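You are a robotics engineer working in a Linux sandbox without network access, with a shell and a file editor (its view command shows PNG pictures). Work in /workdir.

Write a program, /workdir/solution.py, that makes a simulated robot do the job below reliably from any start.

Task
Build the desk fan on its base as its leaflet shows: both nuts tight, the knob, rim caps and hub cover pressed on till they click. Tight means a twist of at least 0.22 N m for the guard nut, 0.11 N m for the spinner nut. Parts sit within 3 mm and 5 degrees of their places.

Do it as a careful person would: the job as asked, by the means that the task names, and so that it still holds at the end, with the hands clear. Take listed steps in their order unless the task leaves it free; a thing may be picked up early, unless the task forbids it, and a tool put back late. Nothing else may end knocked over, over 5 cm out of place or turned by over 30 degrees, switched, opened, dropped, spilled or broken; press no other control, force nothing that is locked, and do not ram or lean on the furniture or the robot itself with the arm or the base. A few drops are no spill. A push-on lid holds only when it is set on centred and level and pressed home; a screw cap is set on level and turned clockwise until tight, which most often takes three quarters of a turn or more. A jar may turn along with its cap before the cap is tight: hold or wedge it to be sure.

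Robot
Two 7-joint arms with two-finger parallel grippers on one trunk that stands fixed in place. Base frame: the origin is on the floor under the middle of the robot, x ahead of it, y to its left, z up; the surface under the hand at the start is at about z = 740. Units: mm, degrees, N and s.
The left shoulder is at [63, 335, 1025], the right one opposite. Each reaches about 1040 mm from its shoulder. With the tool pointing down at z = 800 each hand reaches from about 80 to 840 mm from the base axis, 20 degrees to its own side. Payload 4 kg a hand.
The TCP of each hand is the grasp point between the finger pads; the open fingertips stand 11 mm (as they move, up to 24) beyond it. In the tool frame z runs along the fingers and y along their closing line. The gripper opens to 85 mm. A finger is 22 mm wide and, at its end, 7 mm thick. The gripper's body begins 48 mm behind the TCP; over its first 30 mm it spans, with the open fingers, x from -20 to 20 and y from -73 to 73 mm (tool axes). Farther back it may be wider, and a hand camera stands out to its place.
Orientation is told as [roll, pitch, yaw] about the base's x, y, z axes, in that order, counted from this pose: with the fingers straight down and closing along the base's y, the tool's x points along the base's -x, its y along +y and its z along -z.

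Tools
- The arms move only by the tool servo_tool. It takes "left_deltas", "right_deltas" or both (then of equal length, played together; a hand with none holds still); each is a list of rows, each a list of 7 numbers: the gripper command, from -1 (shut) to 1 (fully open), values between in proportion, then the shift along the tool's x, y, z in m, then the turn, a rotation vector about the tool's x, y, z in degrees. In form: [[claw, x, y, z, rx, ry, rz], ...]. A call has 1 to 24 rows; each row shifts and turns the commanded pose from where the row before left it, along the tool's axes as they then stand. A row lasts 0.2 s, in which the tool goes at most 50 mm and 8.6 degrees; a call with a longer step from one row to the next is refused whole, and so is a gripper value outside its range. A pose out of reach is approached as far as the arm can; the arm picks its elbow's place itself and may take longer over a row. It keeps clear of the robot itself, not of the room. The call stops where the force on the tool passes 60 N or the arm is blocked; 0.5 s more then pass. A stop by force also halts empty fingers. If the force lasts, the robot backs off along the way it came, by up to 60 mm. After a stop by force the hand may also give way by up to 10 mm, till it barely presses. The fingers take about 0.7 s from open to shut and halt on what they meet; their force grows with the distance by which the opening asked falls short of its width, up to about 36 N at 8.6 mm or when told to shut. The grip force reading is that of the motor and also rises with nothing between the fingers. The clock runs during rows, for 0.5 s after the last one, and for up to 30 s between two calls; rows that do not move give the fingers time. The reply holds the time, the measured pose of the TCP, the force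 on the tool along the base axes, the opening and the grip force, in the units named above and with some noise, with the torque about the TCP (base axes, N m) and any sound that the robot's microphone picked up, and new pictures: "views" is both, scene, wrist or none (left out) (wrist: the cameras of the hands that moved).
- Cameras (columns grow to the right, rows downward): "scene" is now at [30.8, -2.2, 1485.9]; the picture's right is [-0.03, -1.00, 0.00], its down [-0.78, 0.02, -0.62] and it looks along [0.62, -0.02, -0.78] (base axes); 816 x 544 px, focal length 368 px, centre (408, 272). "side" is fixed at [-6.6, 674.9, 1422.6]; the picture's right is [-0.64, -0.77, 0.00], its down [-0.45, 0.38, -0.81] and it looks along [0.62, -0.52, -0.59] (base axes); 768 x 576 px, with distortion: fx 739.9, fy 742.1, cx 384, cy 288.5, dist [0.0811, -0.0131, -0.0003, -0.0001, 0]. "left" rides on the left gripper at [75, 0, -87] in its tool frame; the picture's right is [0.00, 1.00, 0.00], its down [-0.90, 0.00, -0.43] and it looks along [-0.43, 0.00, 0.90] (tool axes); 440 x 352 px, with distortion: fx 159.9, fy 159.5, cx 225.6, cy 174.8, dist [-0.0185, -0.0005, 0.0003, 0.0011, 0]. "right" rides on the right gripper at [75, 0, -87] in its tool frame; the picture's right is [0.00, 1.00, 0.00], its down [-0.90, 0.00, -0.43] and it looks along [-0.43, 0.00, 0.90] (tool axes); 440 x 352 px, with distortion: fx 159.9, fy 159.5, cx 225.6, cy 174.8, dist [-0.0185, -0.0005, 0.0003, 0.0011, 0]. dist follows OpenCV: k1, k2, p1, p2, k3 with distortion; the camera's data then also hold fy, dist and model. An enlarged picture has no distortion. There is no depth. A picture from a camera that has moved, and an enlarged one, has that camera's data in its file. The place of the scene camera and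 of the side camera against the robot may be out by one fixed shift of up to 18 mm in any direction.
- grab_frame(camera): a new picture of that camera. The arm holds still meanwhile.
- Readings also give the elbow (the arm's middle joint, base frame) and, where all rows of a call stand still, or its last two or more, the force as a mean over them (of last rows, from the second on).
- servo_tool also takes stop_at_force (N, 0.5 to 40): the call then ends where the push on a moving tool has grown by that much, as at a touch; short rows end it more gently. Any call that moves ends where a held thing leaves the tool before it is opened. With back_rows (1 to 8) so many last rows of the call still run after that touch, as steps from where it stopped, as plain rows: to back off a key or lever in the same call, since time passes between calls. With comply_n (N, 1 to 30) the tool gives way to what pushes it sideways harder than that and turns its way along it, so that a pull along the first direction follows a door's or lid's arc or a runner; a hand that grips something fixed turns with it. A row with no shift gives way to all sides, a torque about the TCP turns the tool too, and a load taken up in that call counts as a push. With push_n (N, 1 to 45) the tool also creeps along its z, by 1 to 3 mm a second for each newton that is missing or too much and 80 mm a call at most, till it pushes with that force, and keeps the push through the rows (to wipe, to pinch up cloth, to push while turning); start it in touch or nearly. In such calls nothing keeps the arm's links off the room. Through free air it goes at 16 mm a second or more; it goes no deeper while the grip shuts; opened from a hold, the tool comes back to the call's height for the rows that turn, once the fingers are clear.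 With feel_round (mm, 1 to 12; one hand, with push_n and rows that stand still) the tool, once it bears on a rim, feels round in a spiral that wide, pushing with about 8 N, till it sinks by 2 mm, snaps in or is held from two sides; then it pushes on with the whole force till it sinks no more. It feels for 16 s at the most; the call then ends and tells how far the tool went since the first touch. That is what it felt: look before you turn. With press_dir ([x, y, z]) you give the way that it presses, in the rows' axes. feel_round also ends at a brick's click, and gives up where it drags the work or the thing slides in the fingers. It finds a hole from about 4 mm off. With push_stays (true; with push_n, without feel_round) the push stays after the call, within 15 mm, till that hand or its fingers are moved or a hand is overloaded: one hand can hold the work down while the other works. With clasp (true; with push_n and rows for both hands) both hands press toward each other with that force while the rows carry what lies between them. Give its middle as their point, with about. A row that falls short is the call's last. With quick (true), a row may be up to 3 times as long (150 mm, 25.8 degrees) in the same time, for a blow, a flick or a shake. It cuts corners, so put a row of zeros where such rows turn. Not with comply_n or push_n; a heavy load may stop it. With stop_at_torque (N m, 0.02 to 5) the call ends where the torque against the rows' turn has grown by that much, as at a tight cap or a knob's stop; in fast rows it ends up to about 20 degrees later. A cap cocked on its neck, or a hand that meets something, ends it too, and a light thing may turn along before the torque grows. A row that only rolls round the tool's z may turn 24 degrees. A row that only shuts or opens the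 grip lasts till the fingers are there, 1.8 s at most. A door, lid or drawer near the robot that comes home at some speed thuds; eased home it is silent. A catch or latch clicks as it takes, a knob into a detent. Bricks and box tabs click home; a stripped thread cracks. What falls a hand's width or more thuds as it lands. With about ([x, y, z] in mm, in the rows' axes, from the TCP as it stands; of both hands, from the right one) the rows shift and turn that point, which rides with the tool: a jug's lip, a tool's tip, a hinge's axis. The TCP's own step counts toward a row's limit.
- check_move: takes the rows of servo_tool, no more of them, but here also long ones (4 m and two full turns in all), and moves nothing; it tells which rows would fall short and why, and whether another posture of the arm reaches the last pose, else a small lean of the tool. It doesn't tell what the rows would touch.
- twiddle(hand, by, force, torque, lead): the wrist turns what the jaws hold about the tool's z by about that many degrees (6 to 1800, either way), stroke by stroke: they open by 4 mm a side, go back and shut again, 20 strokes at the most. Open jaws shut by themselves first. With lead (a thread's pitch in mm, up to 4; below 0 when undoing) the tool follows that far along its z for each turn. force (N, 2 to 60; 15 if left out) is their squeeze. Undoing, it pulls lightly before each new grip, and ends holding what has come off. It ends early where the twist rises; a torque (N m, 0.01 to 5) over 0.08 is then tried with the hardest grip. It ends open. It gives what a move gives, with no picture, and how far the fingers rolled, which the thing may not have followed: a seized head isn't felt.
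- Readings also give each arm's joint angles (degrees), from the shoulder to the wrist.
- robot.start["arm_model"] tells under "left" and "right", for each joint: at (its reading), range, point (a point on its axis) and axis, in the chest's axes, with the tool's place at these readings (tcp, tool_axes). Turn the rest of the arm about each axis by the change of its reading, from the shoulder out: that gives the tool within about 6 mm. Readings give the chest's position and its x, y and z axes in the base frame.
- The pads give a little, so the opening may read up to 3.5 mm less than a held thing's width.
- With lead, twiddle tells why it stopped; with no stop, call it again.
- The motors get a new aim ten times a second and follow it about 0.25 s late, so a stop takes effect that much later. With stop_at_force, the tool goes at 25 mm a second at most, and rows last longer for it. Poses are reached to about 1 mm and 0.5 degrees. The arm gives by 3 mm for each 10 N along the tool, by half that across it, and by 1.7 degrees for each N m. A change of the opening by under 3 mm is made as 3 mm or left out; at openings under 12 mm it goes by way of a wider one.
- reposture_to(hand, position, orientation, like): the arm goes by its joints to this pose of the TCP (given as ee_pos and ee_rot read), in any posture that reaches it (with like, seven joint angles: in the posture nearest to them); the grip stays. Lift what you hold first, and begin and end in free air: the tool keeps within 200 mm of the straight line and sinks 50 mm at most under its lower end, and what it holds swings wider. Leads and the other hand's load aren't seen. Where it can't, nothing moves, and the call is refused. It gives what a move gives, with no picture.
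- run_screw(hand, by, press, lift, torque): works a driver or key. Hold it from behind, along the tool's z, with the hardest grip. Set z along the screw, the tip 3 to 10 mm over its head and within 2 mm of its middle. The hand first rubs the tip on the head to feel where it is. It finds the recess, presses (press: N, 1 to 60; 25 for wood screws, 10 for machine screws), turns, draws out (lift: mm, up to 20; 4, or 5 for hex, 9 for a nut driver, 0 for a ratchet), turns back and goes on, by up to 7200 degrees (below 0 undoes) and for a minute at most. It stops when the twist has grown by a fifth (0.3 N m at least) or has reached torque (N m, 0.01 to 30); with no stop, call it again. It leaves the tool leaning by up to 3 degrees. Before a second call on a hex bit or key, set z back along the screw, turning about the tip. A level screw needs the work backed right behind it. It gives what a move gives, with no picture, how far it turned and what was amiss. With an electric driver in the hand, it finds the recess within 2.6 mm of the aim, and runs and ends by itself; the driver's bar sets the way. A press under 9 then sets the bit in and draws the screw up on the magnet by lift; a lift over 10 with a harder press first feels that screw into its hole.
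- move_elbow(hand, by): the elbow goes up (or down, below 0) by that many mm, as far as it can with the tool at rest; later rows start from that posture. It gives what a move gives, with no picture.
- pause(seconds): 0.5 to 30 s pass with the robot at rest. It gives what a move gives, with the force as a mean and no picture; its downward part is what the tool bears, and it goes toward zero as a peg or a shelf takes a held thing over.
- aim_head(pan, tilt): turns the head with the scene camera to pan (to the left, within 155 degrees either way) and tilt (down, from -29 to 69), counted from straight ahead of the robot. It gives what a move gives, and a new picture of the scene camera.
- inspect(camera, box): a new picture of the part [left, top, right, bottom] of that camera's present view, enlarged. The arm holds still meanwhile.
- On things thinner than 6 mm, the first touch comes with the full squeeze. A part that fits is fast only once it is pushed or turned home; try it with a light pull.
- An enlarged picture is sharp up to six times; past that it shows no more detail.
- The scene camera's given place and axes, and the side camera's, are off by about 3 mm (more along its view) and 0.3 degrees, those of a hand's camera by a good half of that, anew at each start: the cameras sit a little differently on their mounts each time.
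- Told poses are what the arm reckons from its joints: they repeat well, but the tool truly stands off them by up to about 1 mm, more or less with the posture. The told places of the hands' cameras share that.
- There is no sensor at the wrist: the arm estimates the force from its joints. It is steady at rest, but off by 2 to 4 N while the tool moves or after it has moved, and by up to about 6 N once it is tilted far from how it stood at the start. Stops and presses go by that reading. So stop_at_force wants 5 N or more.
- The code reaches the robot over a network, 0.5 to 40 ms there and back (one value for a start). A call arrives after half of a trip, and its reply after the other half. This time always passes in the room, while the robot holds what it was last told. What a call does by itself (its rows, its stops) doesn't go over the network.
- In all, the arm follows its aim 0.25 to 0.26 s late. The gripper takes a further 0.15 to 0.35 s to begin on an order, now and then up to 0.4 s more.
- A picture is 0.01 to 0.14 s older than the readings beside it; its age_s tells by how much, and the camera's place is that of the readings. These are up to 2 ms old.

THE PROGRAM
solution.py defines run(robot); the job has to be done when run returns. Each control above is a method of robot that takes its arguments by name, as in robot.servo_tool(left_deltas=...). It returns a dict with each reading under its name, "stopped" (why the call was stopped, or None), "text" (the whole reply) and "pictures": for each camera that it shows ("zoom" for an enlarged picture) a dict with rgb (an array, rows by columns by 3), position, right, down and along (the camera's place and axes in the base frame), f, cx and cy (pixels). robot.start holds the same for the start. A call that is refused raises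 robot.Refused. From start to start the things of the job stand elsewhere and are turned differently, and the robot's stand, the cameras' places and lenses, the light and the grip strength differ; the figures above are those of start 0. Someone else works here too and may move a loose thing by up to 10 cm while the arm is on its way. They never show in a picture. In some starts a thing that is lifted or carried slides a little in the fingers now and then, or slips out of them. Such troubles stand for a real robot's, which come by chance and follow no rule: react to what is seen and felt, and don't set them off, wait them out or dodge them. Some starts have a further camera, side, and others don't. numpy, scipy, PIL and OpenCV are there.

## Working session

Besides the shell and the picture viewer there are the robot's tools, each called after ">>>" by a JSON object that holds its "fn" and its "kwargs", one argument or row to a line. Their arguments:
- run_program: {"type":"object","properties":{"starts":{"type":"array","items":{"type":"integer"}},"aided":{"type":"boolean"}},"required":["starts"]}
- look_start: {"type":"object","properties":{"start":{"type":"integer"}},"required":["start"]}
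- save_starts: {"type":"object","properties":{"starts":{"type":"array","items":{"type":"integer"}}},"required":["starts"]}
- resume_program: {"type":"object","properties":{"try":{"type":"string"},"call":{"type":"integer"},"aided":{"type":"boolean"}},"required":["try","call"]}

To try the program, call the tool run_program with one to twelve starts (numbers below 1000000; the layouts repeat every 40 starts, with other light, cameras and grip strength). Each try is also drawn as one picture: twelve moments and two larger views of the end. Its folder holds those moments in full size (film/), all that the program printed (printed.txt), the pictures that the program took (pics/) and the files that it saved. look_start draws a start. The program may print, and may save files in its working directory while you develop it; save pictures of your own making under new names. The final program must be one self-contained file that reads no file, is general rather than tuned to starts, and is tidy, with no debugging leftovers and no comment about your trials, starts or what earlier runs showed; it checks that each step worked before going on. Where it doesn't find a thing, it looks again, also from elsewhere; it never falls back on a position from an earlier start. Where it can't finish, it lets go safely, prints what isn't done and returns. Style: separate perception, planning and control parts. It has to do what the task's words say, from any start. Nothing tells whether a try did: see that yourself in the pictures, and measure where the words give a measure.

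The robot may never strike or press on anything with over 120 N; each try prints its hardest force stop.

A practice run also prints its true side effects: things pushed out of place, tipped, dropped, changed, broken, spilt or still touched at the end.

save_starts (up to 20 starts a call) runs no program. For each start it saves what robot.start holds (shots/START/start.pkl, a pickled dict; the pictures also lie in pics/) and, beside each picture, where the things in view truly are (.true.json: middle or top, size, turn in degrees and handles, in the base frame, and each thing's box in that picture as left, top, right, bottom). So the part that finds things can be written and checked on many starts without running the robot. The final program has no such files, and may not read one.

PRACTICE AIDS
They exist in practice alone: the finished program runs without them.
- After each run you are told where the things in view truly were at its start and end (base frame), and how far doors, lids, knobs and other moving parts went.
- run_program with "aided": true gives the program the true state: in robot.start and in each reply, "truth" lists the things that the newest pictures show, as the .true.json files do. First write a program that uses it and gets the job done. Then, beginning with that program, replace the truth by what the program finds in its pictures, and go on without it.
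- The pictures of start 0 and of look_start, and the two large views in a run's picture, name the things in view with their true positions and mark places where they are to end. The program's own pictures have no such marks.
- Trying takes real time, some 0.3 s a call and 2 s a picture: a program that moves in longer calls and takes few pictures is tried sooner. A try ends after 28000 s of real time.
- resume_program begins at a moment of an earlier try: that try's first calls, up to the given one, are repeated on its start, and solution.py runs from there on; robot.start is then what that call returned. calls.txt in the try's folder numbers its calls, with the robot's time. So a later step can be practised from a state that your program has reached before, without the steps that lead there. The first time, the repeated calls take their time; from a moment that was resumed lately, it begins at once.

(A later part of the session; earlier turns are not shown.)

```bash
cd /workdir && cat src/d_fit.py src/e_survey.py; cat tmp/trace.py; cat tr.sh
```

```text
# ============================================================================
# Perception, fine: fitting a part's outline to the edges in pictures
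# ============================================================================

BLUENESS = np.array([0, 0, 1, 1, -1, 0, 0])      # sign of blue minus red, by tone


def camera_pose(picture):
    u, _, vt = np.linalg.svd(np.stack([picture[k] for k in ("right", "down", "along")], 1))
    return Pose(picture["position"], u @ vt)


class View:
    """An undistorted picture, its camera, and the robot's own parts that stand in it."""

    def __init__(self, picture, mount, gains, screens=()):
        self.picture, self.screens = picture, list(screens)
        self.told = camera_pose(picture)
        self.pose = self.told @ mount
        self.f = picture["f"]
        self.centre = np.array([picture["cx"], picture["cy"]]) - 0.5
        self.rgb = cv2.GaussianBlur(picture["rgb"].astype(np.float32), (0, 0), 0.8)
        self.rgb *= np.float32(gains)
        self.size = np.array(self.rgb.shape[1::-1])
        self.cues = np.dstack([self.rgb.mean(2), self.rgb[..., 2] - self.rgb[..., 0]])

    def project(self, points):
        local = (points - self.pose.p) @ self.pose.R
        return local[..., :2] / np.maximum(local[..., 2:], 1.0) * self.f + self.centre

    def rays(self, pixels):
        flat = (pixels - self.centre) / self.f
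        return unit(np.c_[flat, np.ones(len(flat))] @ self.pose.R.T)

    def shows(self, pixels, margin=0):
        return ((pixels >= margin) & (pixels < self.size - 1 - margin)).all(-1)

    def mm_per_pixel(self, point):
        return max((point - self.pose.p) @ self.pose.R[:, 2], 30.0) / self.f

    def sample(self, image, pixels):
        pixels = pixels.astype(np.float32)
        return cv2.remap(image, pixels[..., 0], pixels[..., 1], cv2.INTER_LINEAR,
                         borderMode=cv2.BORDER_REPLICATE)


class Model:
    """Parts that move as one, as (part, place in the model). Other parts may hide some of it:
    those near it, and those that may be on it and would move with it."""

    def __init__(self, members, near=(), maybe=()):
        self.members, self.near, self.maybe = list(members), list(near), list(maybe)

    @staticmethod
    def of(part, near=()):
        return Model([(part, Pose())], near)


def _visible_edges(view, solids, pose, screens, spacing):
    """Outline points that stand out in a view, their normals in it, and the sign of each step."""
    scale = view.mm_per_pixel(pose.p)
    eye = pose.inverse()(view.pose.p)
    points, outward = [], []
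    for solid in solids:
        if solid.sharp:
            for p, along, out, rounding in solid.outline(eye, scale * spacing):
                across = unit(np.cross(along, p - eye))
                across *= np.where((across * out).sum(1) < 0, -1, 1)[:, None]
                points.append(p + rounding * across)
                outward.append(across)
    points, outward = np.concatenate(points), np.concatenate(outward)
    pixels = view.project(pose(points))
    inside = view.shows(pixels, 3)
    points, outward, pixels = points[inside], outward[inside], pixels[inside]
    normals = unit(view.project(pose(points + 0.1 * outward)) - pixels)

    sides = np.r_[pixels - 1.5 * normals, pixels + max(1.5, 0.7 / scale) * normals]
    depths, tones = first_hit(view.pose.p, view.rays(sides), [(solids, pose)] + screens)
    inner_depth, outer_depth = depths.reshape(2, -1) - np.linalg.norm(points - eye, axis=1)
    inner, outer = tones.reshape(2, -1)
    seen = (np.abs(inner_depth) < 8) & (outer_depth > -2) & (inner != HAND) & (outer != HAND)
    stands_out = (outer_depth > 4) & ((inner != NAVY) | (outer != NAVY))
    keep = seen & ((inner != outer) | stands_out)
    return points[keep], normals[keep], np.sign(BLUENESS[outer] - BLUENESS[inner])[keep]


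class Outline:
    """The edge points of a model that a view should show."""

    def __init__(self, view, model, pose, spacing=4.0):
        placed = [(part, pose @ local) for part, local in model.members + model.maybe] + model.near
        pieces = []
        for index, (part, local) in enumerate(model.members):
            screens = [(other.cover, at) for k, (other, at) in enumerate(placed) if k != index]
            points, normals, sign = _visible_edges(
                view, part.solids, pose @ local, screens + view.screens, spacing)
            pieces.append((local(points), normals, sign))
        self.view = view
        self.points, self.normals, self.sign = map(np.concatenate, zip(*pieces))

    def steps(self, spots, width):
        """The steps in brightness and in blueness across each edge at these pixels."""
        across = width * self.normals[:, None]
        outer = self.view.sample(self.view.cues, spots + across)
        inner = self.view.sample(self.view.cues, spots - across)
        sign = self.sign[:, None]
        change = outer - inner
        step = np.where(sign != 0, sign * change[..., 1], 0.8 * np.abs(change[..., 0]))
        return step, (outer[..., 0] + inner[..., 0]) / 2 + 20

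    def find(self, pose, reach):
        """Offsets to the nearest strong edges along the normals, and their strengths."""
        offsets = np.arange(-reach, reach + 0.01, 0.5)
        pixels = self.view.project(pose(self.points))
        step, level = self.steps(pixels[:, None] + offsets[:, None] * self.normals[:, None], 1.2)
        contrast = step / level.mean(1, keepdims=True)
        best = (contrast * (1 - 0.4 * (offsets / reach) ** 2)).argmax(1)
        best = np.clip(best, 1, len(offsets) - 2)
        a, b, c = (contrast[np.arange(len(best)), best + k] for k in (-1, 0, 1))
        found = (b > 0.045) & (b >= a - 0.02) & (b >= c - 0.02)
        fraction = np.clip(0.5 * (a - c) / np.minimum(a - 2 * b + c, -1e-6), -1, 1)
        return offsets[best] + 0.5 * fraction, np.where(found, np.minimum(b / 0.2, 1), 0)

    def slopes(self, pose):
        """How each edge moves along its normal, in pixels, as its point moves in the room."""
        view = self.view
        local = (pose(self.points) - view.pose.p) @ view.pose.R
        flat = local[:, :2] / local[:, 2:]
        slope = np.c_[self.normals, -(self.normals * flat).sum(1)] * view.f / local[:, 2:]
        return slope @ view.pose.R.T

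    def evidence(self, pose, reach):
        """Offsets and weights of the edges; a view counts as about 30 free points."""
        offsets, strength = self.find(pose, reach)
        weights = strength / (1 + (offsets / (0.4 * reach)) ** 2) ** 2
        return offsets, weights * min(1.0, 30 / max(weights.sum(), 1e-6)) / 0.5 ** 2


def slide_to_fit(view, model, pose, reach, turns=(0.0,)):
    """The best of many level shifts of up to reach, and of the given turns, of a pose."""
    scale = view.mm_per_pixel(pose.p)
    pitch = max(min(2.5 * scale, 2.0), reach / 12)
    steps = pitch * np.arange(-12, 13)
    shifts = np.array([(x, y, 0) for x in steps for y in steps if np.hypot(x, y) <= reach + pitch])
    best_score, best = -1.0, pose
    for angle in turns:
        turned = Pose(pose.p, pose.R @ turn(UP * angle))
        outline = Outline(view, model, turned, spacing=8)
        if len(outline.points) >= 8:
            spots = view.project(turned(outline.points)[:, None] + shifts)
            step, level = outline.steps(spots, max(2.0, 0.7 * pitch / scale))
            scores = np.clip(step / level / 0.4, -0.5, 1).mean(0)
            if scores.max() > best_score:
                best_score, best = scores.max(), turned.shifted(shifts[scores.argmax()])
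    return best


def fit_pose(views, model, pose, spread, reaches=(7, 5, 4, 3, 2.5, 2.5)):
    """Refines a pose; also gives the share of the outline that is found in place.

    spread: how far the pose may be off in x, y, z and about these axes.
    """
    start, stiffness = pose, 1 / np.square(spread)
    for index, reach in enumerate(reaches):
        if index % 2 == 0:
            outlines = [Outline(view, model, pose) for view in views]
            outlines = [outline for outline in outlines if len(outline.points) >= 8]
        if not outlines:
            return start, 0.0
        moved = np.r_[pose.p - start.p, rotvec_of(pose.R @ start.R.T)]
        matrix, vector = np.diag(stiffness), -stiffness * moved
        for outline in outlines:
            offsets, weights = outline.evidence(pose, reach)
            slope = outline.slopes(pose)
            rows = np.c_[slope, np.radians(np.cross(outline.points @ pose.R.T, slope))]
            matrix += rows.T @ (rows * weights[:, None])
            vector += rows.T @ (weights * offsets)
        pose = pose.nudged(np.linalg.solve(matrix, vector))
    offsets, strength = np.concatenate([o.find(pose, 4) for o in outlines], axis=1)
    return pose, float(((np.abs(offsets) < 2) & (strength > 0)).mean())


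def fit_mount(views, model, pose, reaches=(9, 7, 5, 4, 3, 2.5, 2.5)):
    """How a hand's camera truly sits, from views of one upright thing from several sides."""
    stiffness = 1 / np.square([50, 50, 0.1, 0.02, 0.02, 10, 1.5, 1.5, 2.0, 0.15, 0.15, 0.15])
    start, mount = pose, np.zeros(6)
    for reach in reaches:
        moved = np.r_[pose.p - start.p, rotvec_of(pose.R @ start.R.T), mount]
        matrix, vector = np.diag(stiffness), -stiffness * moved
        for view in views:
            view.pose = view.told @ Pose().nudged(mount)
            outline = Outline(view, model, pose)
            if not len(outline.points):
                continue
            offsets, weights = outline.evidence(pose, reach)
            slope, points = outline.slopes(pose), pose(outline.points)
            rows = np.c_[slope, np.radians(np.cross(points - pose.p, slope)), -slope @ view.told.R,
                         -np.radians(np.cross(points - view.pose.p, slope)) @ view.told.R]
            matrix += 0.1 * rows.T @ (rows * weights[:, None])
            vector += 0.1 * rows.T @ (weights * offsets)
        step = np.linalg.solve(matrix, vector)
        pose, mount = pose.nudged(step[:6]), mount + step[6:]
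    return Pose().nudged(mount), pose


# ============================================================================
# Perception, coarse: a plan of the table, and spotting parts on it by their tones
# ============================================================================

FLOOR_Z, TABLE_Z, TRAY_Z, RIM_Z, CLUTTER_Z = 0.0, 740.0, 744.0, 751.0, 1010.0
TABLE_TINT = np.array([1.02, 1.0, 0.905])
CELL = 2.0
PLAN = np.dstack(np.meshgrid(np.arange(160, 1060, CELL), np.arange(-700, 700, CELL), indexing="ij"))


def plan_points(z):
    return np.dstack([PLAN, np.broadcast_to(z, PLAN.shape[:2])])


def plan_cells(points):
    cells = np.round((np.asarray(points)[..., :2] - PLAN[0, 0]) / CELL).astype(int)
    cells = np.clip(cells, 0, np.array(PLAN.shape[:2]) - 1)
    return cells[..., 0], cells[..., 1]


def grown(mask, by):
    """A mask of the plan, wider by so many mm all round; narrower if below 0."""
    if by < 0:
        return ~grown(~mask, -by)
    return cv2.distanceTransform(np.uint8(~mask), cv2.DIST_L2, 5) * CELL <= by


def spanned(mask):
    """A mask of the plan with all that lies between its cells."""
    filled = np.uint8(mask)
    if mask.any():
        cv2.fillConvexPoly(filled, cv2.convexHull(cv2.findNonZero(filled)), 1)
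    return filled > 0


def ramp(values, zero, one):
    return np.clip((values - zero) / (one - zero), 0, 1)


def colour_gains(view, points):
    """Gains that take a camera's colour cast out, from points that are mostly bare table."""
    pixels = view.project(points)
    pixels = np.round(pixels[view.shows(pixels)]).astype(int)
    if len(pixels) < 100:
        return np.ones(3)
    colours = view.picture["rgb"][pixels[:, 1], pixels[:, 0]].astype(float)
    order = np.argsort(colours.sum(1))
    table = np.median(colours[order[len(order) // 2:len(order) * 4 // 5]], axis=0) + 1
    return TABLE_TINT * table.mean() / table


def level_cut(view, z):
    """The picture laid out on the level z: log brightness, blueness, greenness, and what shows."""
    pixels = view.project(plan_points(z))
    red, green, blue = np.moveaxis(np.log(view.sample(view.rgb, pixels) + 6), 2, 0)
    return (red + green + blue) / 3, blue - red, green - (red + blue) / 2, view.shows(pixels)


def bare_top(light, blue, shown):
    """The largest even, table-coloured stretch."""
    smooth = cv2.GaussianBlur(light, (0, 0), 0.8)
    even = cv2.morphologyEx(smooth, cv2.MORPH_GRADIENT, np.ones((3, 3), np.uint8)) < 0.07
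    tinted = np.abs(cv2.GaussianBlur(blue, (0, 0), 2) + 0.12) < 0.09
    labels, count = ndimage.label(grown(even & tinted & shown, -4))
    if not count:
        return shown
    return grown(labels == np.bincount(labels[labels > 0]).argmax(), 6)


def daylight(light, bare):
    """The brightness that the bare table has, or would have, in each cell."""
    weight = np.float32(bare) + 1e-4
    small = [cv2.GaussianBlur(cv2.resize(m, None, fx=0.1, fy=0.1, interpolation=cv2.INTER_AREA),
                              (0, 0), 4) for m in (light * weight, weight)]
    return cv2.resize(small[0] / small[1], light.shape[::-1])


def _oblong(light, centre, size, angle):
    """The cells of a dark oblong, with its rough sides drawn in onto clear edges."""
    best_score, best = -np.inf, None
    rulers = [np.arange(-side / 2 - 10, side / 2 + 10) for side in size]
    for yaw in angle + np.arange(-4, 4.1, 0.5):
        axes = np.array([heading(yaw)[:2], heading(yaw + 90)[:2]])
        spots = (centre + np.dstack(np.meshgrid(*rulers, indexing="ij")) @ axes - PLAN[0, 0]) / CELL
        patch = cv2.remap(light, np.float32(spots[..., 1]), np.float32(spots[..., 0]),
                          cv2.INTER_LINEAR, borderMode=cv2.BORDER_REPLICATE)
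        score, low, high = 0.0, [], []
        for ruler, lines in zip(rulers, (patch, patch.T)):
            rise = np.clip(lines[4:] - lines[:-4], -0.3, 0.3)[:, 30:-30].mean(1)
            rise *= 1 - 0.02 * np.clip(np.abs(ruler[2:-2]) - ruler[-40], 0, None)
            low.append(ruler[2:52][rise[:50].argmin()])
            high.append(ruler[-52:-2][rise[-50:].argmax()])
            score += rise[-50:].max() - rise[:50].min()
        if score > best_score:
            best_score, best = score, (axes, low, high)
    axes, low, high = best
    local = (PLAN - centre) @ axes.T
    return ((local >= low) & (local <= high)).all(2)


class Table:
    """A plan of the table from an overview: bare top, trays, and the area where parts may lie.

    Between that area and the robot there is free air; on its other sides anything may stand.
    """

    def __init__(self, view):
        light, blue, _, shown = level_cut(view, TABLE_Z)
        self.bare = bare_top(light, blue, shown)
        self.floor = np.full(light.shape, TABLE_Z)
        trays = self._trays(view, daylight(light, self.bare))
        self.floor[grown(trays, 1)] = RIM_Z
        self.floor[grown(trays, -5)] = TRAY_Z
        self.trays = trays
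        closed = grown(grown(np.pad(self.bare | spanned(trays), 50), 90), -88)[50:-50, 50:-50]
        self.area = ndimage.binary_fill_holes(closed)
        self.floor[~self.area] = CLUTTER_Z
        in_front = (np.cumsum(self.area, axis=0) == 0) & self.area.any(0)
        self.floor[in_front & (np.abs(PLAN[..., 1]) < 480)] = FLOOR_Z

    @staticmethod
    def _trays(view, daylight_level):
        """Dark grey oblongs, taken where both their foot and their rim are dark in the picture."""
        (foot, blue, _, shown), rim = level_cut(view, TABLE_Z), level_cut(view, RIM_Z)[0]
        light = np.maximum(foot, rim) - daylight_level
        dark = shown & (light < -0.25) & (blue > -0.06) & (blue < 0.3)
        labels, count = ndimage.label(grown(grown(dark, -8), 8))
        trays = np.zeros(dark.shape, bool)
        for label in range(1, count + 1):
            spots = np.float32(PLAN[labels == label])
            if len(spots) * CELL ** 2 > 15000:
                centre, size, angle = cv2.minAreaRect(spots)
                if 200 < min(size) and max(size) < 450:
                    trays |= _oblong(light, np.array(centre), size, angle)
        return trays

    def covers(self, other):
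        """Whether this plan misses nothing of another, so that it can take its place."""
        return (self.trays.sum() > 0.93 * other.trays.sum()
                and self.area.sum() > 0.93 * other.area.sum())

    def height(self, points):
        return self.floor[plan_cells(points)]

    def ground(self, point):
        """The height at which a thing stands here."""
        return TRAY_Z if self.trays[plan_cells(point)] else TABLE_Z

    def on_edge(self, part, point):
        """Whether a part here may lie across a tray's rim."""
        under = self.trays[plan_cells(point + [heading(a) * (part.radius - 8) * 0.9
                                               for a in range(0, 360, 20)])]
        return bool(under.any() and not under.all())


class Spotter:
    """Spots parts in one view of the table, by rings of their tones.

    With a relief (the heights of known things, by cell) it spots them on top of those things.
    """

    def __init__(self, view, table, relief=None):
        self.view, self.table, self.cuts = view, table, {}
        self.relief = np.zeros(PLAN.shape[:2]) if relief is None else relief
        light, blue, _, shown = level_cut(view, TABLE_Z)
        self.daylight = daylight(light, bare_top(light, blue, shown & table.area))

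    def tone(self, tone, z):
        """How surely the picture shows this tone at the height z over each cell."""
        if z not in self.cuts:
            self.cuts[z] = level_cut(self.view, np.maximum(self.relief, TRAY_Z) + z)
        light, blue, green, shown = self.cuts[z]
        light = light - self.daylight
        if tone == ORANGE:
            return shown * ramp(blue, -0.35, -0.65)
        if tone == WHITE:
            return shown * ramp(light, -0.05, 0.15) * ramp(np.abs(blue), 0.4, 0.25) \
                * np.maximum(ramp(blue, -0.11, -0.07), ramp(light, 0.12, 0.25))
        cold = shown * ramp(blue, 0.15, 0.4)
        if tone == NAVY:
            return cold * ramp(green, 0.04, -0.03)
        return cold * ramp(green, -0.01, 0.05) * ramp(light, -0.75, -0.5)

    def scores(self, part):
        score = np.float32(self.table.area & (PLAN[..., 0] < 900))
        for tone, z, inner, outer, worst, best in part.marks:
            steps = CELL * np.arange(-(outer // CELL), outer // CELL + 1)
            distance = np.hypot(*np.meshgrid(steps, steps))
            ring = np.float32((distance >= inner) & (distance <= outer))
            share = cv2.filter2D(np.float32(self.tone(tone, z)), -1, ring / ring.sum())
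            score = score * ramp(share, worst, best) * (1 + 0.1 * np.sign(best - worst) * share)
        return score

    def _is_new(self, part, point, known):
        """Whether no known thing hides a part at a point, or is what shows there in its tone."""
        eye, top = self.view.pose.p, point + UP * part.marks[0][1]
        sight = unit(top - eye)[None]
        depth, _ = first_hit(eye, sight, [(p.cover, at) for p, at in known] + self.view.screens)
        _, tone = first_hit(eye, sight, [(p.solids, at) for p, at in known])
        clear_for = np.linalg.norm(top - eye) if point[2] > RIM_Z else np.inf
        return depth[0] >= clear_for and tone[0] != part.tone

    def spot(self, part, known, count, ruled_out=()):
        """Up to count places where the part seems to stand, best first, beside the known things."""
        score, found = self.scores(part), []
        for point in ruled_out:
            score[np.linalg.norm(PLAN - point[:2], axis=2) < 14] = 0
        for _ in range(count + 12):
            cell = np.unravel_index(score.argmax(), score.shape)
            if score[cell] < 0.3 or len(found) == count:
                break
            point = np.r_[PLAN[cell], max(self.table.ground(PLAN[cell]), self.relief[cell])]
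            if self._is_new(part, point, known):
                found.append(Pose(point))
            score[np.linalg.norm(PLAN - PLAN[cell], axis=2) < min(1.8 * part.radius, 60)] = 0
        return found


# ---------------- development trace (never part of the final file)
import os, time, traceback, pickle
np.set_printoptions(suppress=True, precision=1, linewidth=200)
_T = dict(link=None, n=0)
import builtins
_F = open('trace.txt', 'w', buffering=1)
def _log(*a): builtins.print(f"[{_T['link'].reading['clock']:6.1f} #{_T.get('calls',0)}]", *a, file=_F)
def print(*a):
    _log('>>>', *a)
    if not str(a[0]).startswith('Fitted'): builtins.print(str(a[0])[:110])
def _nm(q): return q.name + ('' if not q.fallen else ' lying' if q is q.upright.lying else ' inverted')
_PARTS = {_nm(r): r for q in (BASE, *SPOTTING_ORDER) for r in (q, q.lying, q.inverted) if r}
def _truth(part, pose):
    tp = true_poses(_T['link'].reading.get('truth') or [], part)
    if not tp: return ''
    t = min(tp, key=lambda t: np.linalg.norm(t.p - pose.p))
    tilt = [u['tilt'] for u in _T['link'].reading['truth'] if u['name'] == TRUE_NAMES.get(part.name, part.name) and np.linalg.norm(np.array(u['centre'][:2]) - t.p[:2]) < 40]
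    return f"err {(pose.p - t.p)}" + (f" TRUETILT {tilt[0]}" if tilt and tilt[0] else '') + (f" yaw {wrap(pose.yaw - t.yaw, part.period):.1f}" if part.period else '')
_call = Link.call
def call(self, tool, **kw):
    _T['link'] = self; _T['calls'] = _T.get('calls', 0) + 1
    r = _call(self, tool, **kw)
    side = 'left' if 'left_deltas' in kw or kw.get('hand') == 'left' else 'right'
    if r.get('stopped') or r.get('heard') or tool == 'twiddle':
        _log('  ', tool, side, 'touch' if 'as much as was asked' in str(r.get('stopped')) else str(r.get('stopped'))[:90], r.get('heard') or '', '| p', np.array(r[side + '_ee_pos']), 'F', np.array(r[side + '_wrist_force']), 'w', r[side + '_gripper_width'], *([r.get('fingers rolled'), r.get('strokes')] if tool == 'twiddle' else []))
    return r
Link.call = call
def _wrap_fit(name):
    f = globals()[name]
    def g(view, what, *a, **k):
        depth = _T.get('depth', 0); _T['depth'] = depth + 1; t0 = time.process_time()
        res = f(view, what, *a, **k); pose, s = res[-2:]
        if name == 'locate_loose': what = res[0]
        _T['depth'] = depth
        if depth == 0:
            model = what if isinstance(what, Model) else Model.of(BASE) if name == 'locate_base' else Model.of(what, a[-1])
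            start = what if name == 'locate_base' else a[0]
            part = model.members[0][0]; _T['n'] += 1; tag = f"o{_T['n']:03d}_{name}_{_nm(part).replace(' ', '_')}"
            _log('  ', tag, show(pose), f"s {s:.2f} moved {pose.p - start.p}", _truth(part, pose), f"cpu {time.process_time() - t0:.1f}")
            overlay(view, model, pose, tag, 1.0)
            if name == 'locate_held':
                fp, fs = fit_pose([view], model, pose, FREE); _log('      free', fp.p - pose.p, f"tilt {fp.tilt:.1f} s {fs:.2f}")
            pickle.dump(dict(name=name, picture=view.picture, pose=(view.pose.p, view.pose.R), gains=view.rgb.sum((0, 1)) / view.picture['rgb'].sum((0, 1)), start=(start.p, start.R), fit=(pose.p, pose.R), support=s,
                members=[(_nm(q), l.p, l.R) for q, l in model.members], maybe=[(_nm(q), l.p, l.R) for q, l in model.maybe], near=[(_nm(q), l.p, l.R) for q, l in model.near], hand=[(h.p, h.R) for _, h in view.screens], truth=_T['link'].reading.get('truth'),
                widths=[_T['link'].reading[k + '_gripper_width'] for k in ('left', 'right')], tools=[_T['link'].reading[k + '_ee_pos'] for k in ('left', 'right')]) | dict(picture={k: v for k, v in view.picture.items() if k != 'rgb'}, png=cv2.imencode('.jpg', view.picture['rgb'], [cv2.IMWRITE_JPEG_QUALITY, 96])[1]), open(tag + '.pkl', 'wb'))
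        return res
    globals()[name] = g
for _n in ('locate', 'locate_loose', 'locate_base', 'locate_held', 'locate_seated', 'locate_turned'): _wrap_fit(_n)
def _wrap_method(cls, name, after=None):
    f = getattr(cls, name)
    def g(self, *a, **k):
        if _T['link'] and not after: _log(name, *[getattr(x, 'side', None) or getattr(getattr(x, 'part', None), 'name', '') for x in a])
        r = f(self, *a, **k)
        if after: after(self, r, *a, **k)
        return r
    setattr(cls, name, g)
for _n in ('find_base', 'draw_base_near', 'calibrate', 'take', 'bear_on', 'set_down', 'put_on', 'press', 'steady', 'screw', 'free_hands', 'survey'): _wrap_method(Job, _n)
_wrap_method(Job, 'calibrate', lambda s, r, arm: _log('   mount', arm.camera.mount.p, rotvec_of(arm.camera.mount.R).round(2).tolist(), show(s.world.fan), _truth(BASE, s.world.fan), 'gains', arm.camera.gains.round(2).tolist()))
_wrap_method(Job, 'find_base', lambda s, r: _log('   head mount', s.head.mount.p))
_wrap_method(Job, 'spot_loose', lambda s, r, v: _log('   loose', [(t.part.name, t.pose.p[:2].round().tolist()) for t in s.world.loose]))
_wrap_method(Job, 'take', lambda s, r, arm, th, *a: _log('   gripped', arm.pose.p, arm.read('ee_rot'), 'w', arm.opening, 'wrist', round(arm.wrist), 'grasp', arm.grasp.p))
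_wrap_method(Arm, 'lower', lambda s, r, t, *a, **k: _log('   lowered', s.side, 'touch', r, 'at', s.pose.p - t.p, 'F', s.read('wrist_force'), 'foot', (s.pose @ s.grasp).p - UP * TABLE_Z if s.held else ''))
_wrap_method(Arm, 'stroke', lambda s, r, *a: _log('   stroke', s.pose.p, 'wrist', round(s.wrist), 'F', s.read('wrist_force'), 'helperF', np.array(s.link.reading[('right' if s.side == 'left' else 'left') + '_wrist_force'])))
_play = Arm.play
def play(self, rows, **o):
    r = _play(self, rows, **o)
    if abs(self.push) > 12 and not r and not o.get('push_stays') and len(rows) > 2 and not getattr(self, 'held', None) is BASE: _log('   push', self.side, self.read('wrist_force'), 'p', self.pose.p)
    return r
Arm.play = play
_move = Arm.move
def move(self, target, *a):
    n = _T.get('calls', 0); rows = len(self.rows_to(target, *a)) + 1
    try: _move(self, target, *a)
    except Trouble:
        _log('   MOVE FAILED', self.side, target.p, self.pose.p - target.p, self.read('joint angles').round(), 'w', self.opening); raise
    if _T['calls'] - n > (rows + 23) // 24: _log('   (move repeated)', self.side, target.p, self.pose.p - target.p, self.read('joint angles').round())
Arm.move = move

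_wrap_method(Arm, 'right_elbow', lambda s, r: _log('   right_elbow', s.side, s.pose.p, s.read('joint angles').round()))
_wrap_method(Arm, 'feel_round', lambda s, r: _log('   FELT ROUND', s.side, 'foot', (s.pose @ s.grasp).p - UP * TABLE_Z, s.read('wrist_force'), [l[:200] for l in s.link.reading['text'].splitlines() if not l.startswith(('left', 'right', 'chest', 'head', 'clock'))]))
_wrap_method(Job, 'search')
_wrap_method(Job, 'look_for', lambda s, r, *a: _log('   look_for', r and (_nm(r.part), r.pose.p)))
_wrap_method(Arm, 'is_caught', lambda s, r: _log('   IS_CAUGHT', r))
_wrap_method(Job, 'set_down', lambda s, r, arm: _log('   set down as', _nm(r.part), r.pose.p, arm.read('ee_rot'), arm.read('joint angles').round()))
def _true_loose(s, r, v):
    _log('   true ', [(t['name'][:9], t['centre'], t['tilt']) for t in s.link.reading.get('truth') or [] if t['name'] in [TRUE_NAMES.get(st.part.name, st.part.name) for st in s.steps[:1]]])
_wrap_method(Job, 'spot_loose', _true_loose)

# ---- state dumps, for resuming
def _pp(p): return None if p is None else (p.p, p.R)
def _dump(job):
    w = job.world; n = _T.get('calls', 0)
    st = dict(start={k: v for k, v in job.link.robot.start.items()}, steps=len(job.steps), fan=_pp(w.fan), built=[(q.name, _pp(l)) for q, l in w.built],
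              loose=[(_nm(t.part), _pp(t.pose)) for t in w.loose], table=w.table and dict(vars(w.table)), clicks=job.link.clicks,
              job={k: v for k, v in vars(job).items() if isinstance(v, (int, float, bool))}, whole=job.head.whole,
              cams=[(_pp(c.mount), c.gains) for c in (job.head, job.arms[0].camera, job.arms[1].camera)],
              arms=[(_pp(a.aim), a.claw, a.held and _nm(a.held), _pp(a.grasp)) for a in job.arms])
    import gzip; pickle.dump(st, gzip.open(f'state_{n}.pkl.gz', 'wb', 1)); _log('   STATE', n)
_free = Job.free_hands
def _free_hands(self):
    _dump(self); return _free(self)
Job.free_hands = _free_hands
_fit = Job.fit
def _fit_step(self, step, again):
    if not again: _dump(self)
    return _fit(self, step, again)
Job.fit = _fit_step
class _Shim:
    def __init__(s, robot, start): s._r, s.start = robot, start
    def __getattr__(s, k): return getattr(s._r, k)
def resumed_job(robot, folder, n):
    import gzip; st = pickle.load(gzip.open(f'/workdir/runs/{folder}/state_{n}.pkl.gz', 'rb'))
    parts = _PARTS; P = lambda t: None if t is None else Pose(*t)
    job = Job(_Shim(robot, st['start'])); w = job.world
    job.link.reading.update(robot.start); job.link.clicks = st['clicks']; _T['link'] = job.link; _T['calls'] = n
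    job.steps = job.steps[len(job.steps) - st['steps']:]; vars(job).update(st['job']); job.head.whole = st['whole']
    w.fan = P(st['fan']); w.built = [(parts[q], P(l)) for q, l in st['built']]; w.loose = [Thing(parts[q], P(l)) for q, l in st['loose']]
    if st['table']: w.table = Table.__new__(Table); vars(w.table).update(st['table'])
    for c, (m, g) in zip((job.head, job.arms[0].camera, job.arms[1].camera), st['cams']): c.mount, c.gains = P(m), g
    for a, (aim, claw, held, grasp) in zip(job.arms, st['arms']): a.aim, a.claw, a.held, a.grasp = P(aim), claw, parts.get(held), P(grasp)
    return job
#!/bin/bash
# tr.sh RUN_DIR [from-pattern] [lines]: compact trace
sed -n "/${2:-.}/,\$p" /workdir/runs/$1/trace.txt | grep -v "stroke\|servo_tool [a-z]* touch\|  free \|  push " | sed 's/ cpu .*//; s/  */ /g; s/\[ /[/g; s/_locate//; s/ tilt 0.[01] / /' | cut -c1-170 | head -${3:-60}
```

```bash
cd /workdir && ls runs/043_start155 | head -30; grep -n "hub cover" runs/043_start155/trace.txt | cut -c1-260 | head -60
```

```text
calls.txt
film
film.png
o001_locate_base_base.jpg
o001_locate_base_base.pkl
o002_locate_base.jpg
o002_locate_base.pkl
o003_locate_base.jpg
o003_locate_base.pkl
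o004_locate_base.jpg
o004_locate_base.pkl
o005_locate_base.jpg
o005_locate_base.pkl
o006_locate_base.jpg
o006_locate_base.pkl
o007_locate_base.jpg
o007_locate_base.pkl
o008_locate_base.jpg
o008_locate_base.pkl
o009_locate_base.jpg
o009_locate_base.pkl
o010_locate_base.jpg
o010_locate_base.pkl
o011_locate_loose_knob.jpg
o011_locate_loose_knob.pkl
o012_locate_loose_knob.jpg
o012_locate_loose_knob.pkl
o013_locate_base.jpg
o013_locate_base.pkl
o014_locate_held_knob.jpg
3:[  18.8 #10]    loose [('pegged guard', [704.0, 222.0]), ('domed guard', [742.0, -368.0]), ('propeller', [548.0, -196.0]), ('hub cover', [808.0, -196.0]), ('guard nut', [760.0, 358.0]), ('knob', [642.0, 466.0]), ('spinner nut', [692.0, 362.0]), ('rim cap', [
254:[ 799.5 #375] take right hub cover 
258:[ 816.2 #383] >>> Trouble: the fingers did not get the hub cover.
268:[ 831.3 #394]    loose [('hub cover', [818.0, -188.0])]
269:[ 831.3 #394]    true  [('hub cover', [821.0, -183.0, 752.0], 0)]
274:[ 846.0 #399] take right hub cover 
279:[ 862.1 #407] >>> Trouble: the fingers did not get the hub cover.
284:[ 874.3 #414]    loose [('hub cover', [828.0, -176.0])]
285:[ 874.3 #414]    true  [('hub cover', [832.0, -172.0, 752.0], 0)]
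290:[ 889.4 #419] take right hub cover 
294:[ 905.4 #427] >>> Trouble: the fingers did not get the hub cover.
301:[ 919.9 #436]    loose [('hub cover', [832.0, -164.0])]
302:[ 919.9 #436]    true  [('hub cover', [836.0, -160.0, 752.0], 0)]
307:[ 934.2 #441] take right hub cover 
312:[ 950.3 #449] >>> Trouble: the fingers did not get the hub cover.
318:[ 964.3 #458]    loose [('hub cover', [838.0, -146.0])]
319:[ 964.3 #458]    true  [('hub cover', [843.0, -143.0, 752.0], 0)]
324:[ 979.0 #463] take right hub cover 
328:[ 995.3 #471] >>> Trouble: the fingers did not get the hub cover.
334:[1012.3 #480]    loose [('hub cover', [838.0, -148.0])]
335:[1012.3 #480]    true  [('hub cover', [843.0, -143.0, 752.0], 0)]
340:[1026.7 #485] take right hub cover 
344:[1042.9 #493] >>> Trouble: the fingers did not get the hub cover.
350:[1045.4 #496] >>> Not done: hub cover.
```

```bash
cd /workdir && sed -n 254,350p runs/043_start155/trace.txt | cut -c1-230; echo; grep -n -A8 "take right hub cover" runs/031_start35/trace.txt | cut -c1-230; sed -n 375,386p runs/043_start155/calls.txt | cut -c1-400
```

```text
[ 799.5 #375] take right hub cover 
[ 804.9 #377]    o077_locate_loose_hub_cover [ 807.8 -193.5  744. ] yaw -6.6 tilt 0.0 s 0.99 moved [-0.2  2.5 -0. ] err [-3.2 -1.5 -0. ] cpu 0.2
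[ 809.4 #380]    o078_locate_loose_hub_cover [ 807.4 -192.9  744. ] yaw -3.1 tilt 0.0 s 0.99 moved [-0.3  0.5 -0. ] err [-3.6 -0.9 -0. ] cpu 0.3
[ 814.4 #382]    lowered right touch False at [-0.3 -0.6 -0.6] F [ 1.4  0.7 -0.6] foot 
[ 816.2 #383] >>> Trouble: the fingers did not get the hub cover.
[ 816.2 #383]    STATE 383
[ 816.2 #383] free_hands
[ 818.7 #386]    servo_tool right stopped in row 3 (right hand): the held thing left the tool; the commanded pose is now the  | p [ 796.5 -195.4  808.4] F [ 1.9  0.  -1.3] w 0.0
[ 818.7 #386]    MOVE FAILED right [ 760.1 -201.9  985. ] [  36.4    6.5 -176.6] [  6.  70. -18.  31.  18.  71. 138.] w 0.0
[ 818.7 #386] >>> Trouble: the right arm was stopped: stopped in row 3 (right hand): the held thing left the tool; the commanded pose is now the measured one.
[ 818.7 #386]    STATE 386
[ 818.7 #386] free_hands
[ 830.2 #391] survey
[ 831.3 #394]    o079_locate_base [498.4 -22.9 739.6] yaw -179.6 tilt 0.0 s 0.80 moved [ 5.4 -2.2  0. ] err [ 1.4 -3.5 -0.4] yaw -0.6 cpu 0.4
[ 831.3 #394]    loose [('hub cover', [818.0, -188.0])]
[ 831.3 #394]    true  [('hub cover', [821.0, -183.0, 752.0], 0)]
[ 835.8 #396]    o080_locate_base [495.4 -19.1 739.6] yaw -179.7 tilt 0.0 s 0.78 moved [-3.   3.8 -0. ] err [-1.6  0.3 -0.4] yaw -0.7 cpu 0.4
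[ 835.8 #396]    o081_locate_turned_base [495.4 -19.1 739.6] yaw -179.7 tilt 0.0 s 0.86 moved [-0.  0. -0.] err [-1.6  0.3 -0.4] yaw -0.7 cpu 8.7
[ 846.0 #398]    o082_locate_base [495.7 -19.1 739.6] yaw -179.7 tilt 0.0 s 0.79 moved [ 0.3  0.  -0. ] err [-1.3  0.4 -0.4] yaw -0.7 cpu 0.3
[ 846.0 #399]    o083_locate_seated_hub_cover [496.1 -18.8 919.5] yaw 179.5 tilt 0.0 s 0.09 moved [ 0.  -0.1  9.2] err [-324.9  164.2  175.5] cpu 0.1
[ 846.0 #399] take right hub cover 
[ 850.6 #401]    o084_locate_loose_hub_cover [ 817.3 -184.4  744. ] yaw 8.1 tilt 0.0 s 0.99 moved [-0.7  3.6 -0. ] err [-3.7 -1.4 -0. ] cpu 0.2
[ 855.1 #404]    o085_locate_loose_hub_cover [ 817.3 -183.7  744. ] yaw 21.8 tilt 0.0 s 0.96 moved [-0.   0.7 -0. ] err [-3.7 -0.7 -0. ] cpu 0.3
[ 860.1 #406]    lowered right touch False at [ 0.6 -0.5  0.3] F [ 1.2 -0.2 -0.7] foot 
[ 862.1 #407]    servo_tool right stopped in row 1 (right hand): the held thing left the tool; the commanded pose is now the  | p [ 815.6 -187.   785. ] F [ 0.  -0.2  0.8] w 0.0
[ 862.1 #407] >>> Trouble: the fingers did not get the hub cover.
[ 862.1 #407]    STATE 407
[ 862.1 #407] free_hands
[ 873.2 #411] survey
[ 874.3 #414]    o086_locate_base [498.4 -23.1 739.6] yaw -179.6 tilt 0.0 s 0.79 moved [ 2.7 -4.   0. ] err [ 1.5 -3.7 -0.4] yaw -0.6 cpu 0.5
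[ 874.3 #414]    loose [('hub cover', [828.0, -176.0])]
[ 874.3 #414]    true  [('hub cover', [832.0, -172.0, 752.0], 0)]
[ 878.9 #416]    o087_locate_base [495.3 -19.1 739.6] yaw -179.6 tilt 0.0 s 0.78 moved [-3.2  4.  -0. ] err [-1.7  0.4 -0.4] yaw -0.6 cpu 0.4
[ 878.9 #416]    o088_locate_turned_base [495.3 -19.1 739.6] yaw -179.6 tilt 0.1 s 0.86 moved [-0.  0. -0.] err [-1.7  0.4 -0.4] yaw -0.6 cpu 9.0
[ 889.4 #418]    o089_locate_base [495.5 -19.2 739.5] yaw -179.6 tilt 0.0 s 0.80 moved [ 0.2 -0.1 -0.1] err [-1.5  0.3 -0.5] yaw -0.6 cpu 0.3
[ 889.4 #419]    o090_locate_seated_hub_cover [495.7 -18.7 917.8] yaw 179.5 tilt 0.0 s 0.10 moved [-0.1  0.1  7.5] err [-336.3  153.3  173.8] cpu 0.1
[ 889.4 #419] take right hub cover 
[ 894.4 #421]    o091_locate_loose_hub_cover [ 829.2 -173.6  744. ] yaw 2.9 tilt 0.0 s 1.00 moved [ 1.2  2.4 -0. ] err [-2.8 -1.6 -0. ] cpu 0.2
[ 898.9 #424]    o092_locate_loose_hub_cover [ 828.5 -173.   744. ] yaw 10.6 tilt 0.0 s 1.00 moved [-0.7  0.6 -0. ] err [-3.5 -1.  -0. ] cpu 0.2
[ 903.8 #426]    lowered right touch False at [ 0.5 -0.3 -0.2] F [ 1.9 -1.4  0.2] foot 
[ 905.4 #427] >>> Trouble: the fingers did not get the hub cover.
[ 905.4 #427]    STATE 427
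[ 905.4 #427] free_hands
[ 906.9 #428]    servo_tool left stopped in row 1 (right hand): the held thing left the tool; the commanded pose is now the  | p [ 400.1  479.5 1090.3] F [-0.8 -0.5 -0.9] w 0.0
[ 912.8 #431]    (move repeated) right [ 779.6 -183.3  985. ] [-0.2 -1.2  0.5] [  4.  60. -39.  26.  35.  86. 133.]
[ 918.9 #433] survey
[ 919.9 #436]    o093_locate_base [498.5 -23.1 739.5] yaw -179.6 tilt 0.1 s 0.78 moved [ 3.  -3.9  0. ] err [ 1.5 -3.7 -0.5] yaw -0.6 cpu 0.4
[ 919.9 #436]    loose [('hub cover', [832.0, -164.0])]
[ 919.9 #436]    true  [('hub cover', [836.0, -160.0, 752.0], 0)]
[ 924.4 #438]    o094_locate_base [495.4 -19.1 739.5] yaw -179.6 tilt 0.1 s 0.78 moved [-3.  4. -0.] err [-1.5  0.3 -0.5] yaw -0.6 cpu 0.4
[ 924.4 #438]    o095_locate_turned_base [495.4 -19.1 739.5] yaw -179.6 tilt 0.1 s 0.86 moved [-0.  0. -0.] err [-1.6  0.3 -0.5] yaw -0.6 cpu 8.4
[ 934.2 #440]    o096_locate_base [495.6 -18.9 739.5] yaw -179.6 tilt 0.1 s 0.80 moved [0.2 0.2 0. ] err [-1.4  0.6 -0.5] yaw -0.6 cpu 0.3
[ 934.2 #441]    o097_locate_seated_hub_cover [496.  -18.4 915.6] yaw 179.5 tilt 0.0 s 0.09 moved [0.1 0.1 5.3] err [-340.   141.6  171.6] cpu 0.1
[ 934.2 #441] take right hub cover 
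[ 939.2 #443]    o098_locate_loose_hub_cover [ 833.7 -161.8  744. ] yaw 6.1 tilt 0.0 s 0.99 moved [ 1.7  2.2 -0. ] err [-2.3 -1.8 -0. ] cpu 0.2
[ 943.7 #446]    o099_locate_loose_hub_cover [ 832.9 -161.2  744. ] yaw 19.8 tilt 0.0 s 0.93 moved [-0.7  0.6 -0. ] err [-3.1 -1.2 -0. ] cpu 0.3
[ 948.7 #448]    lowered right touch False at [ 0.  -0.3  0.4] F [ 0.6 -0.7 -1.3] foot 
[ 950.3 #449]    servo_tool right stopped in row 1 (right hand): the force on the tool passed its limit at 60 N (the reading  | p [ 827.9 -165.3  784.8] F [ 1.  -1.1 -0.8] w 0.0
[ 950.3 #449] >>> Trouble: the fingers did not get the hub cover.
[ 950.3 #449]    STATE 449
[ 950.3 #449] free_hands
[ 963.3 #455]    (move repeated) right [ 400. -480. 1090.] [-0.2 -0.5  0. ] [-42.   9. -22.  89.   3.  82.  -3.]
[ 963.3 #455] survey
[ 964.3 #458]    o100_locate_base [498.5 -23.1 739.5] yaw -179.6 tilt 0.1 s 0.78 moved [ 2.9 -4.2  0. ] err [ 1.5 -3.6 -0.5] yaw -0.6 cpu 0.4
[ 964.3 #458]    loose [('hub cover', [838.0, -146.0])]
[ 964.3 #458]    true  [('hub cover', [843.0, -143.0, 752.0], 0)]
[ 968.9 #460]    o101_locate_base [495.6 -18.9 739.5] yaw -179.6 tilt 0.1 s 0.78 moved [-2.8  4.2  0. ] err [-1.4  0.5 -0.5] yaw -0.6 cpu 0.4
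[ 968.9 #460]    o102_locate_turned_base [495.6 -18.9 739.5] yaw -179.6 tilt 0.1 s 0.86 moved [-0.  0.  0.] err [-1.4  0.5 -0.5] yaw -0.6 cpu 8.6
[ 979.0 #462]    o103_locate_base [495.6 -18.9 739.5] yaw -179.6 tilt 0.1 s 0.79 moved [ 0.  0. -0.] err [-1.4  0.6 -0.5] yaw -0.6 cpu 0.3
[ 979.0 #463]    o104_locate_seated_hub_cover [495.9 -18.7 917.1] yaw 179.6 tilt 0.0 s 0.07 moved [-0.  -0.2  6.8] err [-347.1  124.3  173.1] cpu 0.1
[ 979.0 #463] take right hub cover 
[ 984.2 #465]    o105_locate_loose_hub_cover [ 839.8 -144.2  744. ] yaw -5.3 tilt 0.0 s 0.97 moved [ 1.8  1.8 -0. ] err [-3.2 -1.2 -0. ] cpu 0.2
[ 988.7 #468]    o106_locate_loose_hub_cover [ 839.4 -143.8  743.9] yaw 8.8 tilt 0.0 s 0.96 moved [-0.4  0.4 -0.1] err [-3.6 -0.8 -0.1] cpu 0.3
[ 993.7 #470]    lowered right touch False at [-0.4 -0.1 -0.2] F [ 1.6 -1.5 -0.3] foot 
[ 995.3 #471] >>> Trouble: the fingers did not get the hub cover.
[ 995.3 #471]    STATE 471
[ 995.3 #471] free_hands
[1011.3 #477]    right_elbow right [ 399.4 -480.  1089.3] [-5.  8. 23. 90. -4. 82.  5.]
[1011.3 #477] survey
[1012.3 #480]    o107_locate_base [498.5 -23.1 739.5] yaw -179.6 tilt 0.1 s 0.79 moved [ 2.8 -4.2  0. ] err [ 1.5 -3.6 -0.5] yaw -0.6 cpu 0.4
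[1012.3 #480]    loose [('hub cover', [838.0, -148.0])]
[1012.3 #480]    true  [('hub cover', [843.0, -143.0, 752.0], 0)]
[1016.8 #482]    o108_locate_base [495.5 -19.3 739.5] yaw -179.6 tilt 0.1 s 0.73 moved [-2.9  3.9  0. ] err [-1.5  0.2 -0.5] yaw -0.6 cpu 0.4
[1016.8 #482]    o109_locate_turned_base [495.5 -19.3 739.5] yaw -179.6 tilt 0.1 s 0.82 moved [-0. -0.  0.] err [-1.5  0.2 -0.5] yaw -0.6 cpu 8.5
[1026.7 #484]    o110_locate_base [495.4 -19.  739.5] yaw -179.6 tilt 0.1 s 0.81 moved [-0.2  0.2 -0. ] err [-1.6  0.4 -0.5] yaw -0.6 cpu 0.3
[1026.7 #485]    o111_locate_seated_hub_cover [495.7 -18.7 918.7] yaw 179.5 tilt 0.0 s 0.10 moved [ 0.  -0.1  8.4] err [-347.3  124.3  174.7] cpu 0.1
[1026.7 #485] take right hub cover 
[1031.8 #487]    o112_locate_loose_hub_cover [ 839.7 -144.8  744. ] yaw -3.5 tilt 0.0 s 0.97 moved [ 1.7  3.2 -0. ] err [-3.3 -1.8 -0. ] cpu 0.2
[1036.3 #490]    o113_locate_loose_hub_cover [ 839.2 -144.2  743.9] yaw 2.1 tilt 0.0 s 0.96 moved [-0.5  0.6 -0.1] err [-3.8 -1.2 -0.1] cpu 0.3
[1041.3 #492]    lowered right touch False at [-0.3  0.5 -0.6] F [ 1.3 -1.1 -0.6] foot 
[1042.9 #493] >>> Trouble: the fingers did not get the hub cover.
[1042.9 #493]    STATE 493
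[1042.9 #493] free_hands
[1045.4 #496]    servo_tool right stopped in row 3 (right hand): the held thing left the tool; the commanded pose is now the  | p [ 827.  -147.   802.7] F [ 0.9 -1.5  0.3] w 0.0
[1045.4 #496]    MOVE FAILED right [ 791.1 -155.9  985. ] [  35.9    8.9 -182.3] [  8.  72. -25.  31.  26.  64. 145.] w 0.0
[1045.4 #496] >>> Trouble: the right arm was stopped: stopped in row 3 (right hand): the held thing left the tool; the commanded pose is now the measured one.
[1045.4 #496] >>> Not done: hub cover.

258:[ 783.1 #365] take right hub cover 
259-[ 789.1 #368]    o077_locate_hub_cover [ 811.5 -191.4  744. ] yaw -1.2 tilt 0.0 s 1.00 moved [-0.5  2.6 -0. ] err [ 0.5  0.6 -0. ] cpu 0.0
260-[ 793.4 #371]    o078_locate_hub_cover [ 811.2 -191.2  744. ] yaw -2.5 tilt 0.0 s 0.99 moved [-0.3  0.1  0. ] err [0.2 0.8 0. ] cpu 0.0
261-[ 798.1 #373]    lowered right touch False at [-0.3  0.  -0.6] F [-2.4 -0.9  2.4] foot 
262-[ 799.7 #374]    gripped [ 807.5 -191.9  776.4] [  4.8  -7.6 -21.8] w 41.6 wrist 143 grasp [ 1.1 -0.  32.6]
263-[ 801.6 #375] put_on right hub cover
264-[ 807.5 #378]    o079_locate_base [485.7  -8.2 739.7] yaw -175.6 tilt 0.0 s 0.75 moved [0.1 1.6 0. ] err [ 0.8  0.6 -0.3] yaw 0.4 cpu 0.3
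265-[ 808.8 #380]    o080_locate_held_hub_cover [486.3  -6.4 944.5] yaw -145.0 tilt 0.1 s 0.91 moved [0.6 1.8 0. ] err [0.3 1.6 2.5] TRUETILT 5 cpu 0.0
266-[ 808.8 #380]       free [-0.3  0.1  0. ] tilt 5.4 s 0.91
375 799.5 s servo_tool
376 804.9 s servo_tool
377 804.9 s inspect
378 806.1 s servo_tool
379 809.4 s servo_tool
380 809.4 s inspect
381 810.6 s servo_tool
382 814.4 s servo_tool
383 816.2 s servo_tool
384 817.0 s servo_tool
385 817.7 s servo_tool
386 818.7 s servo_tool
```

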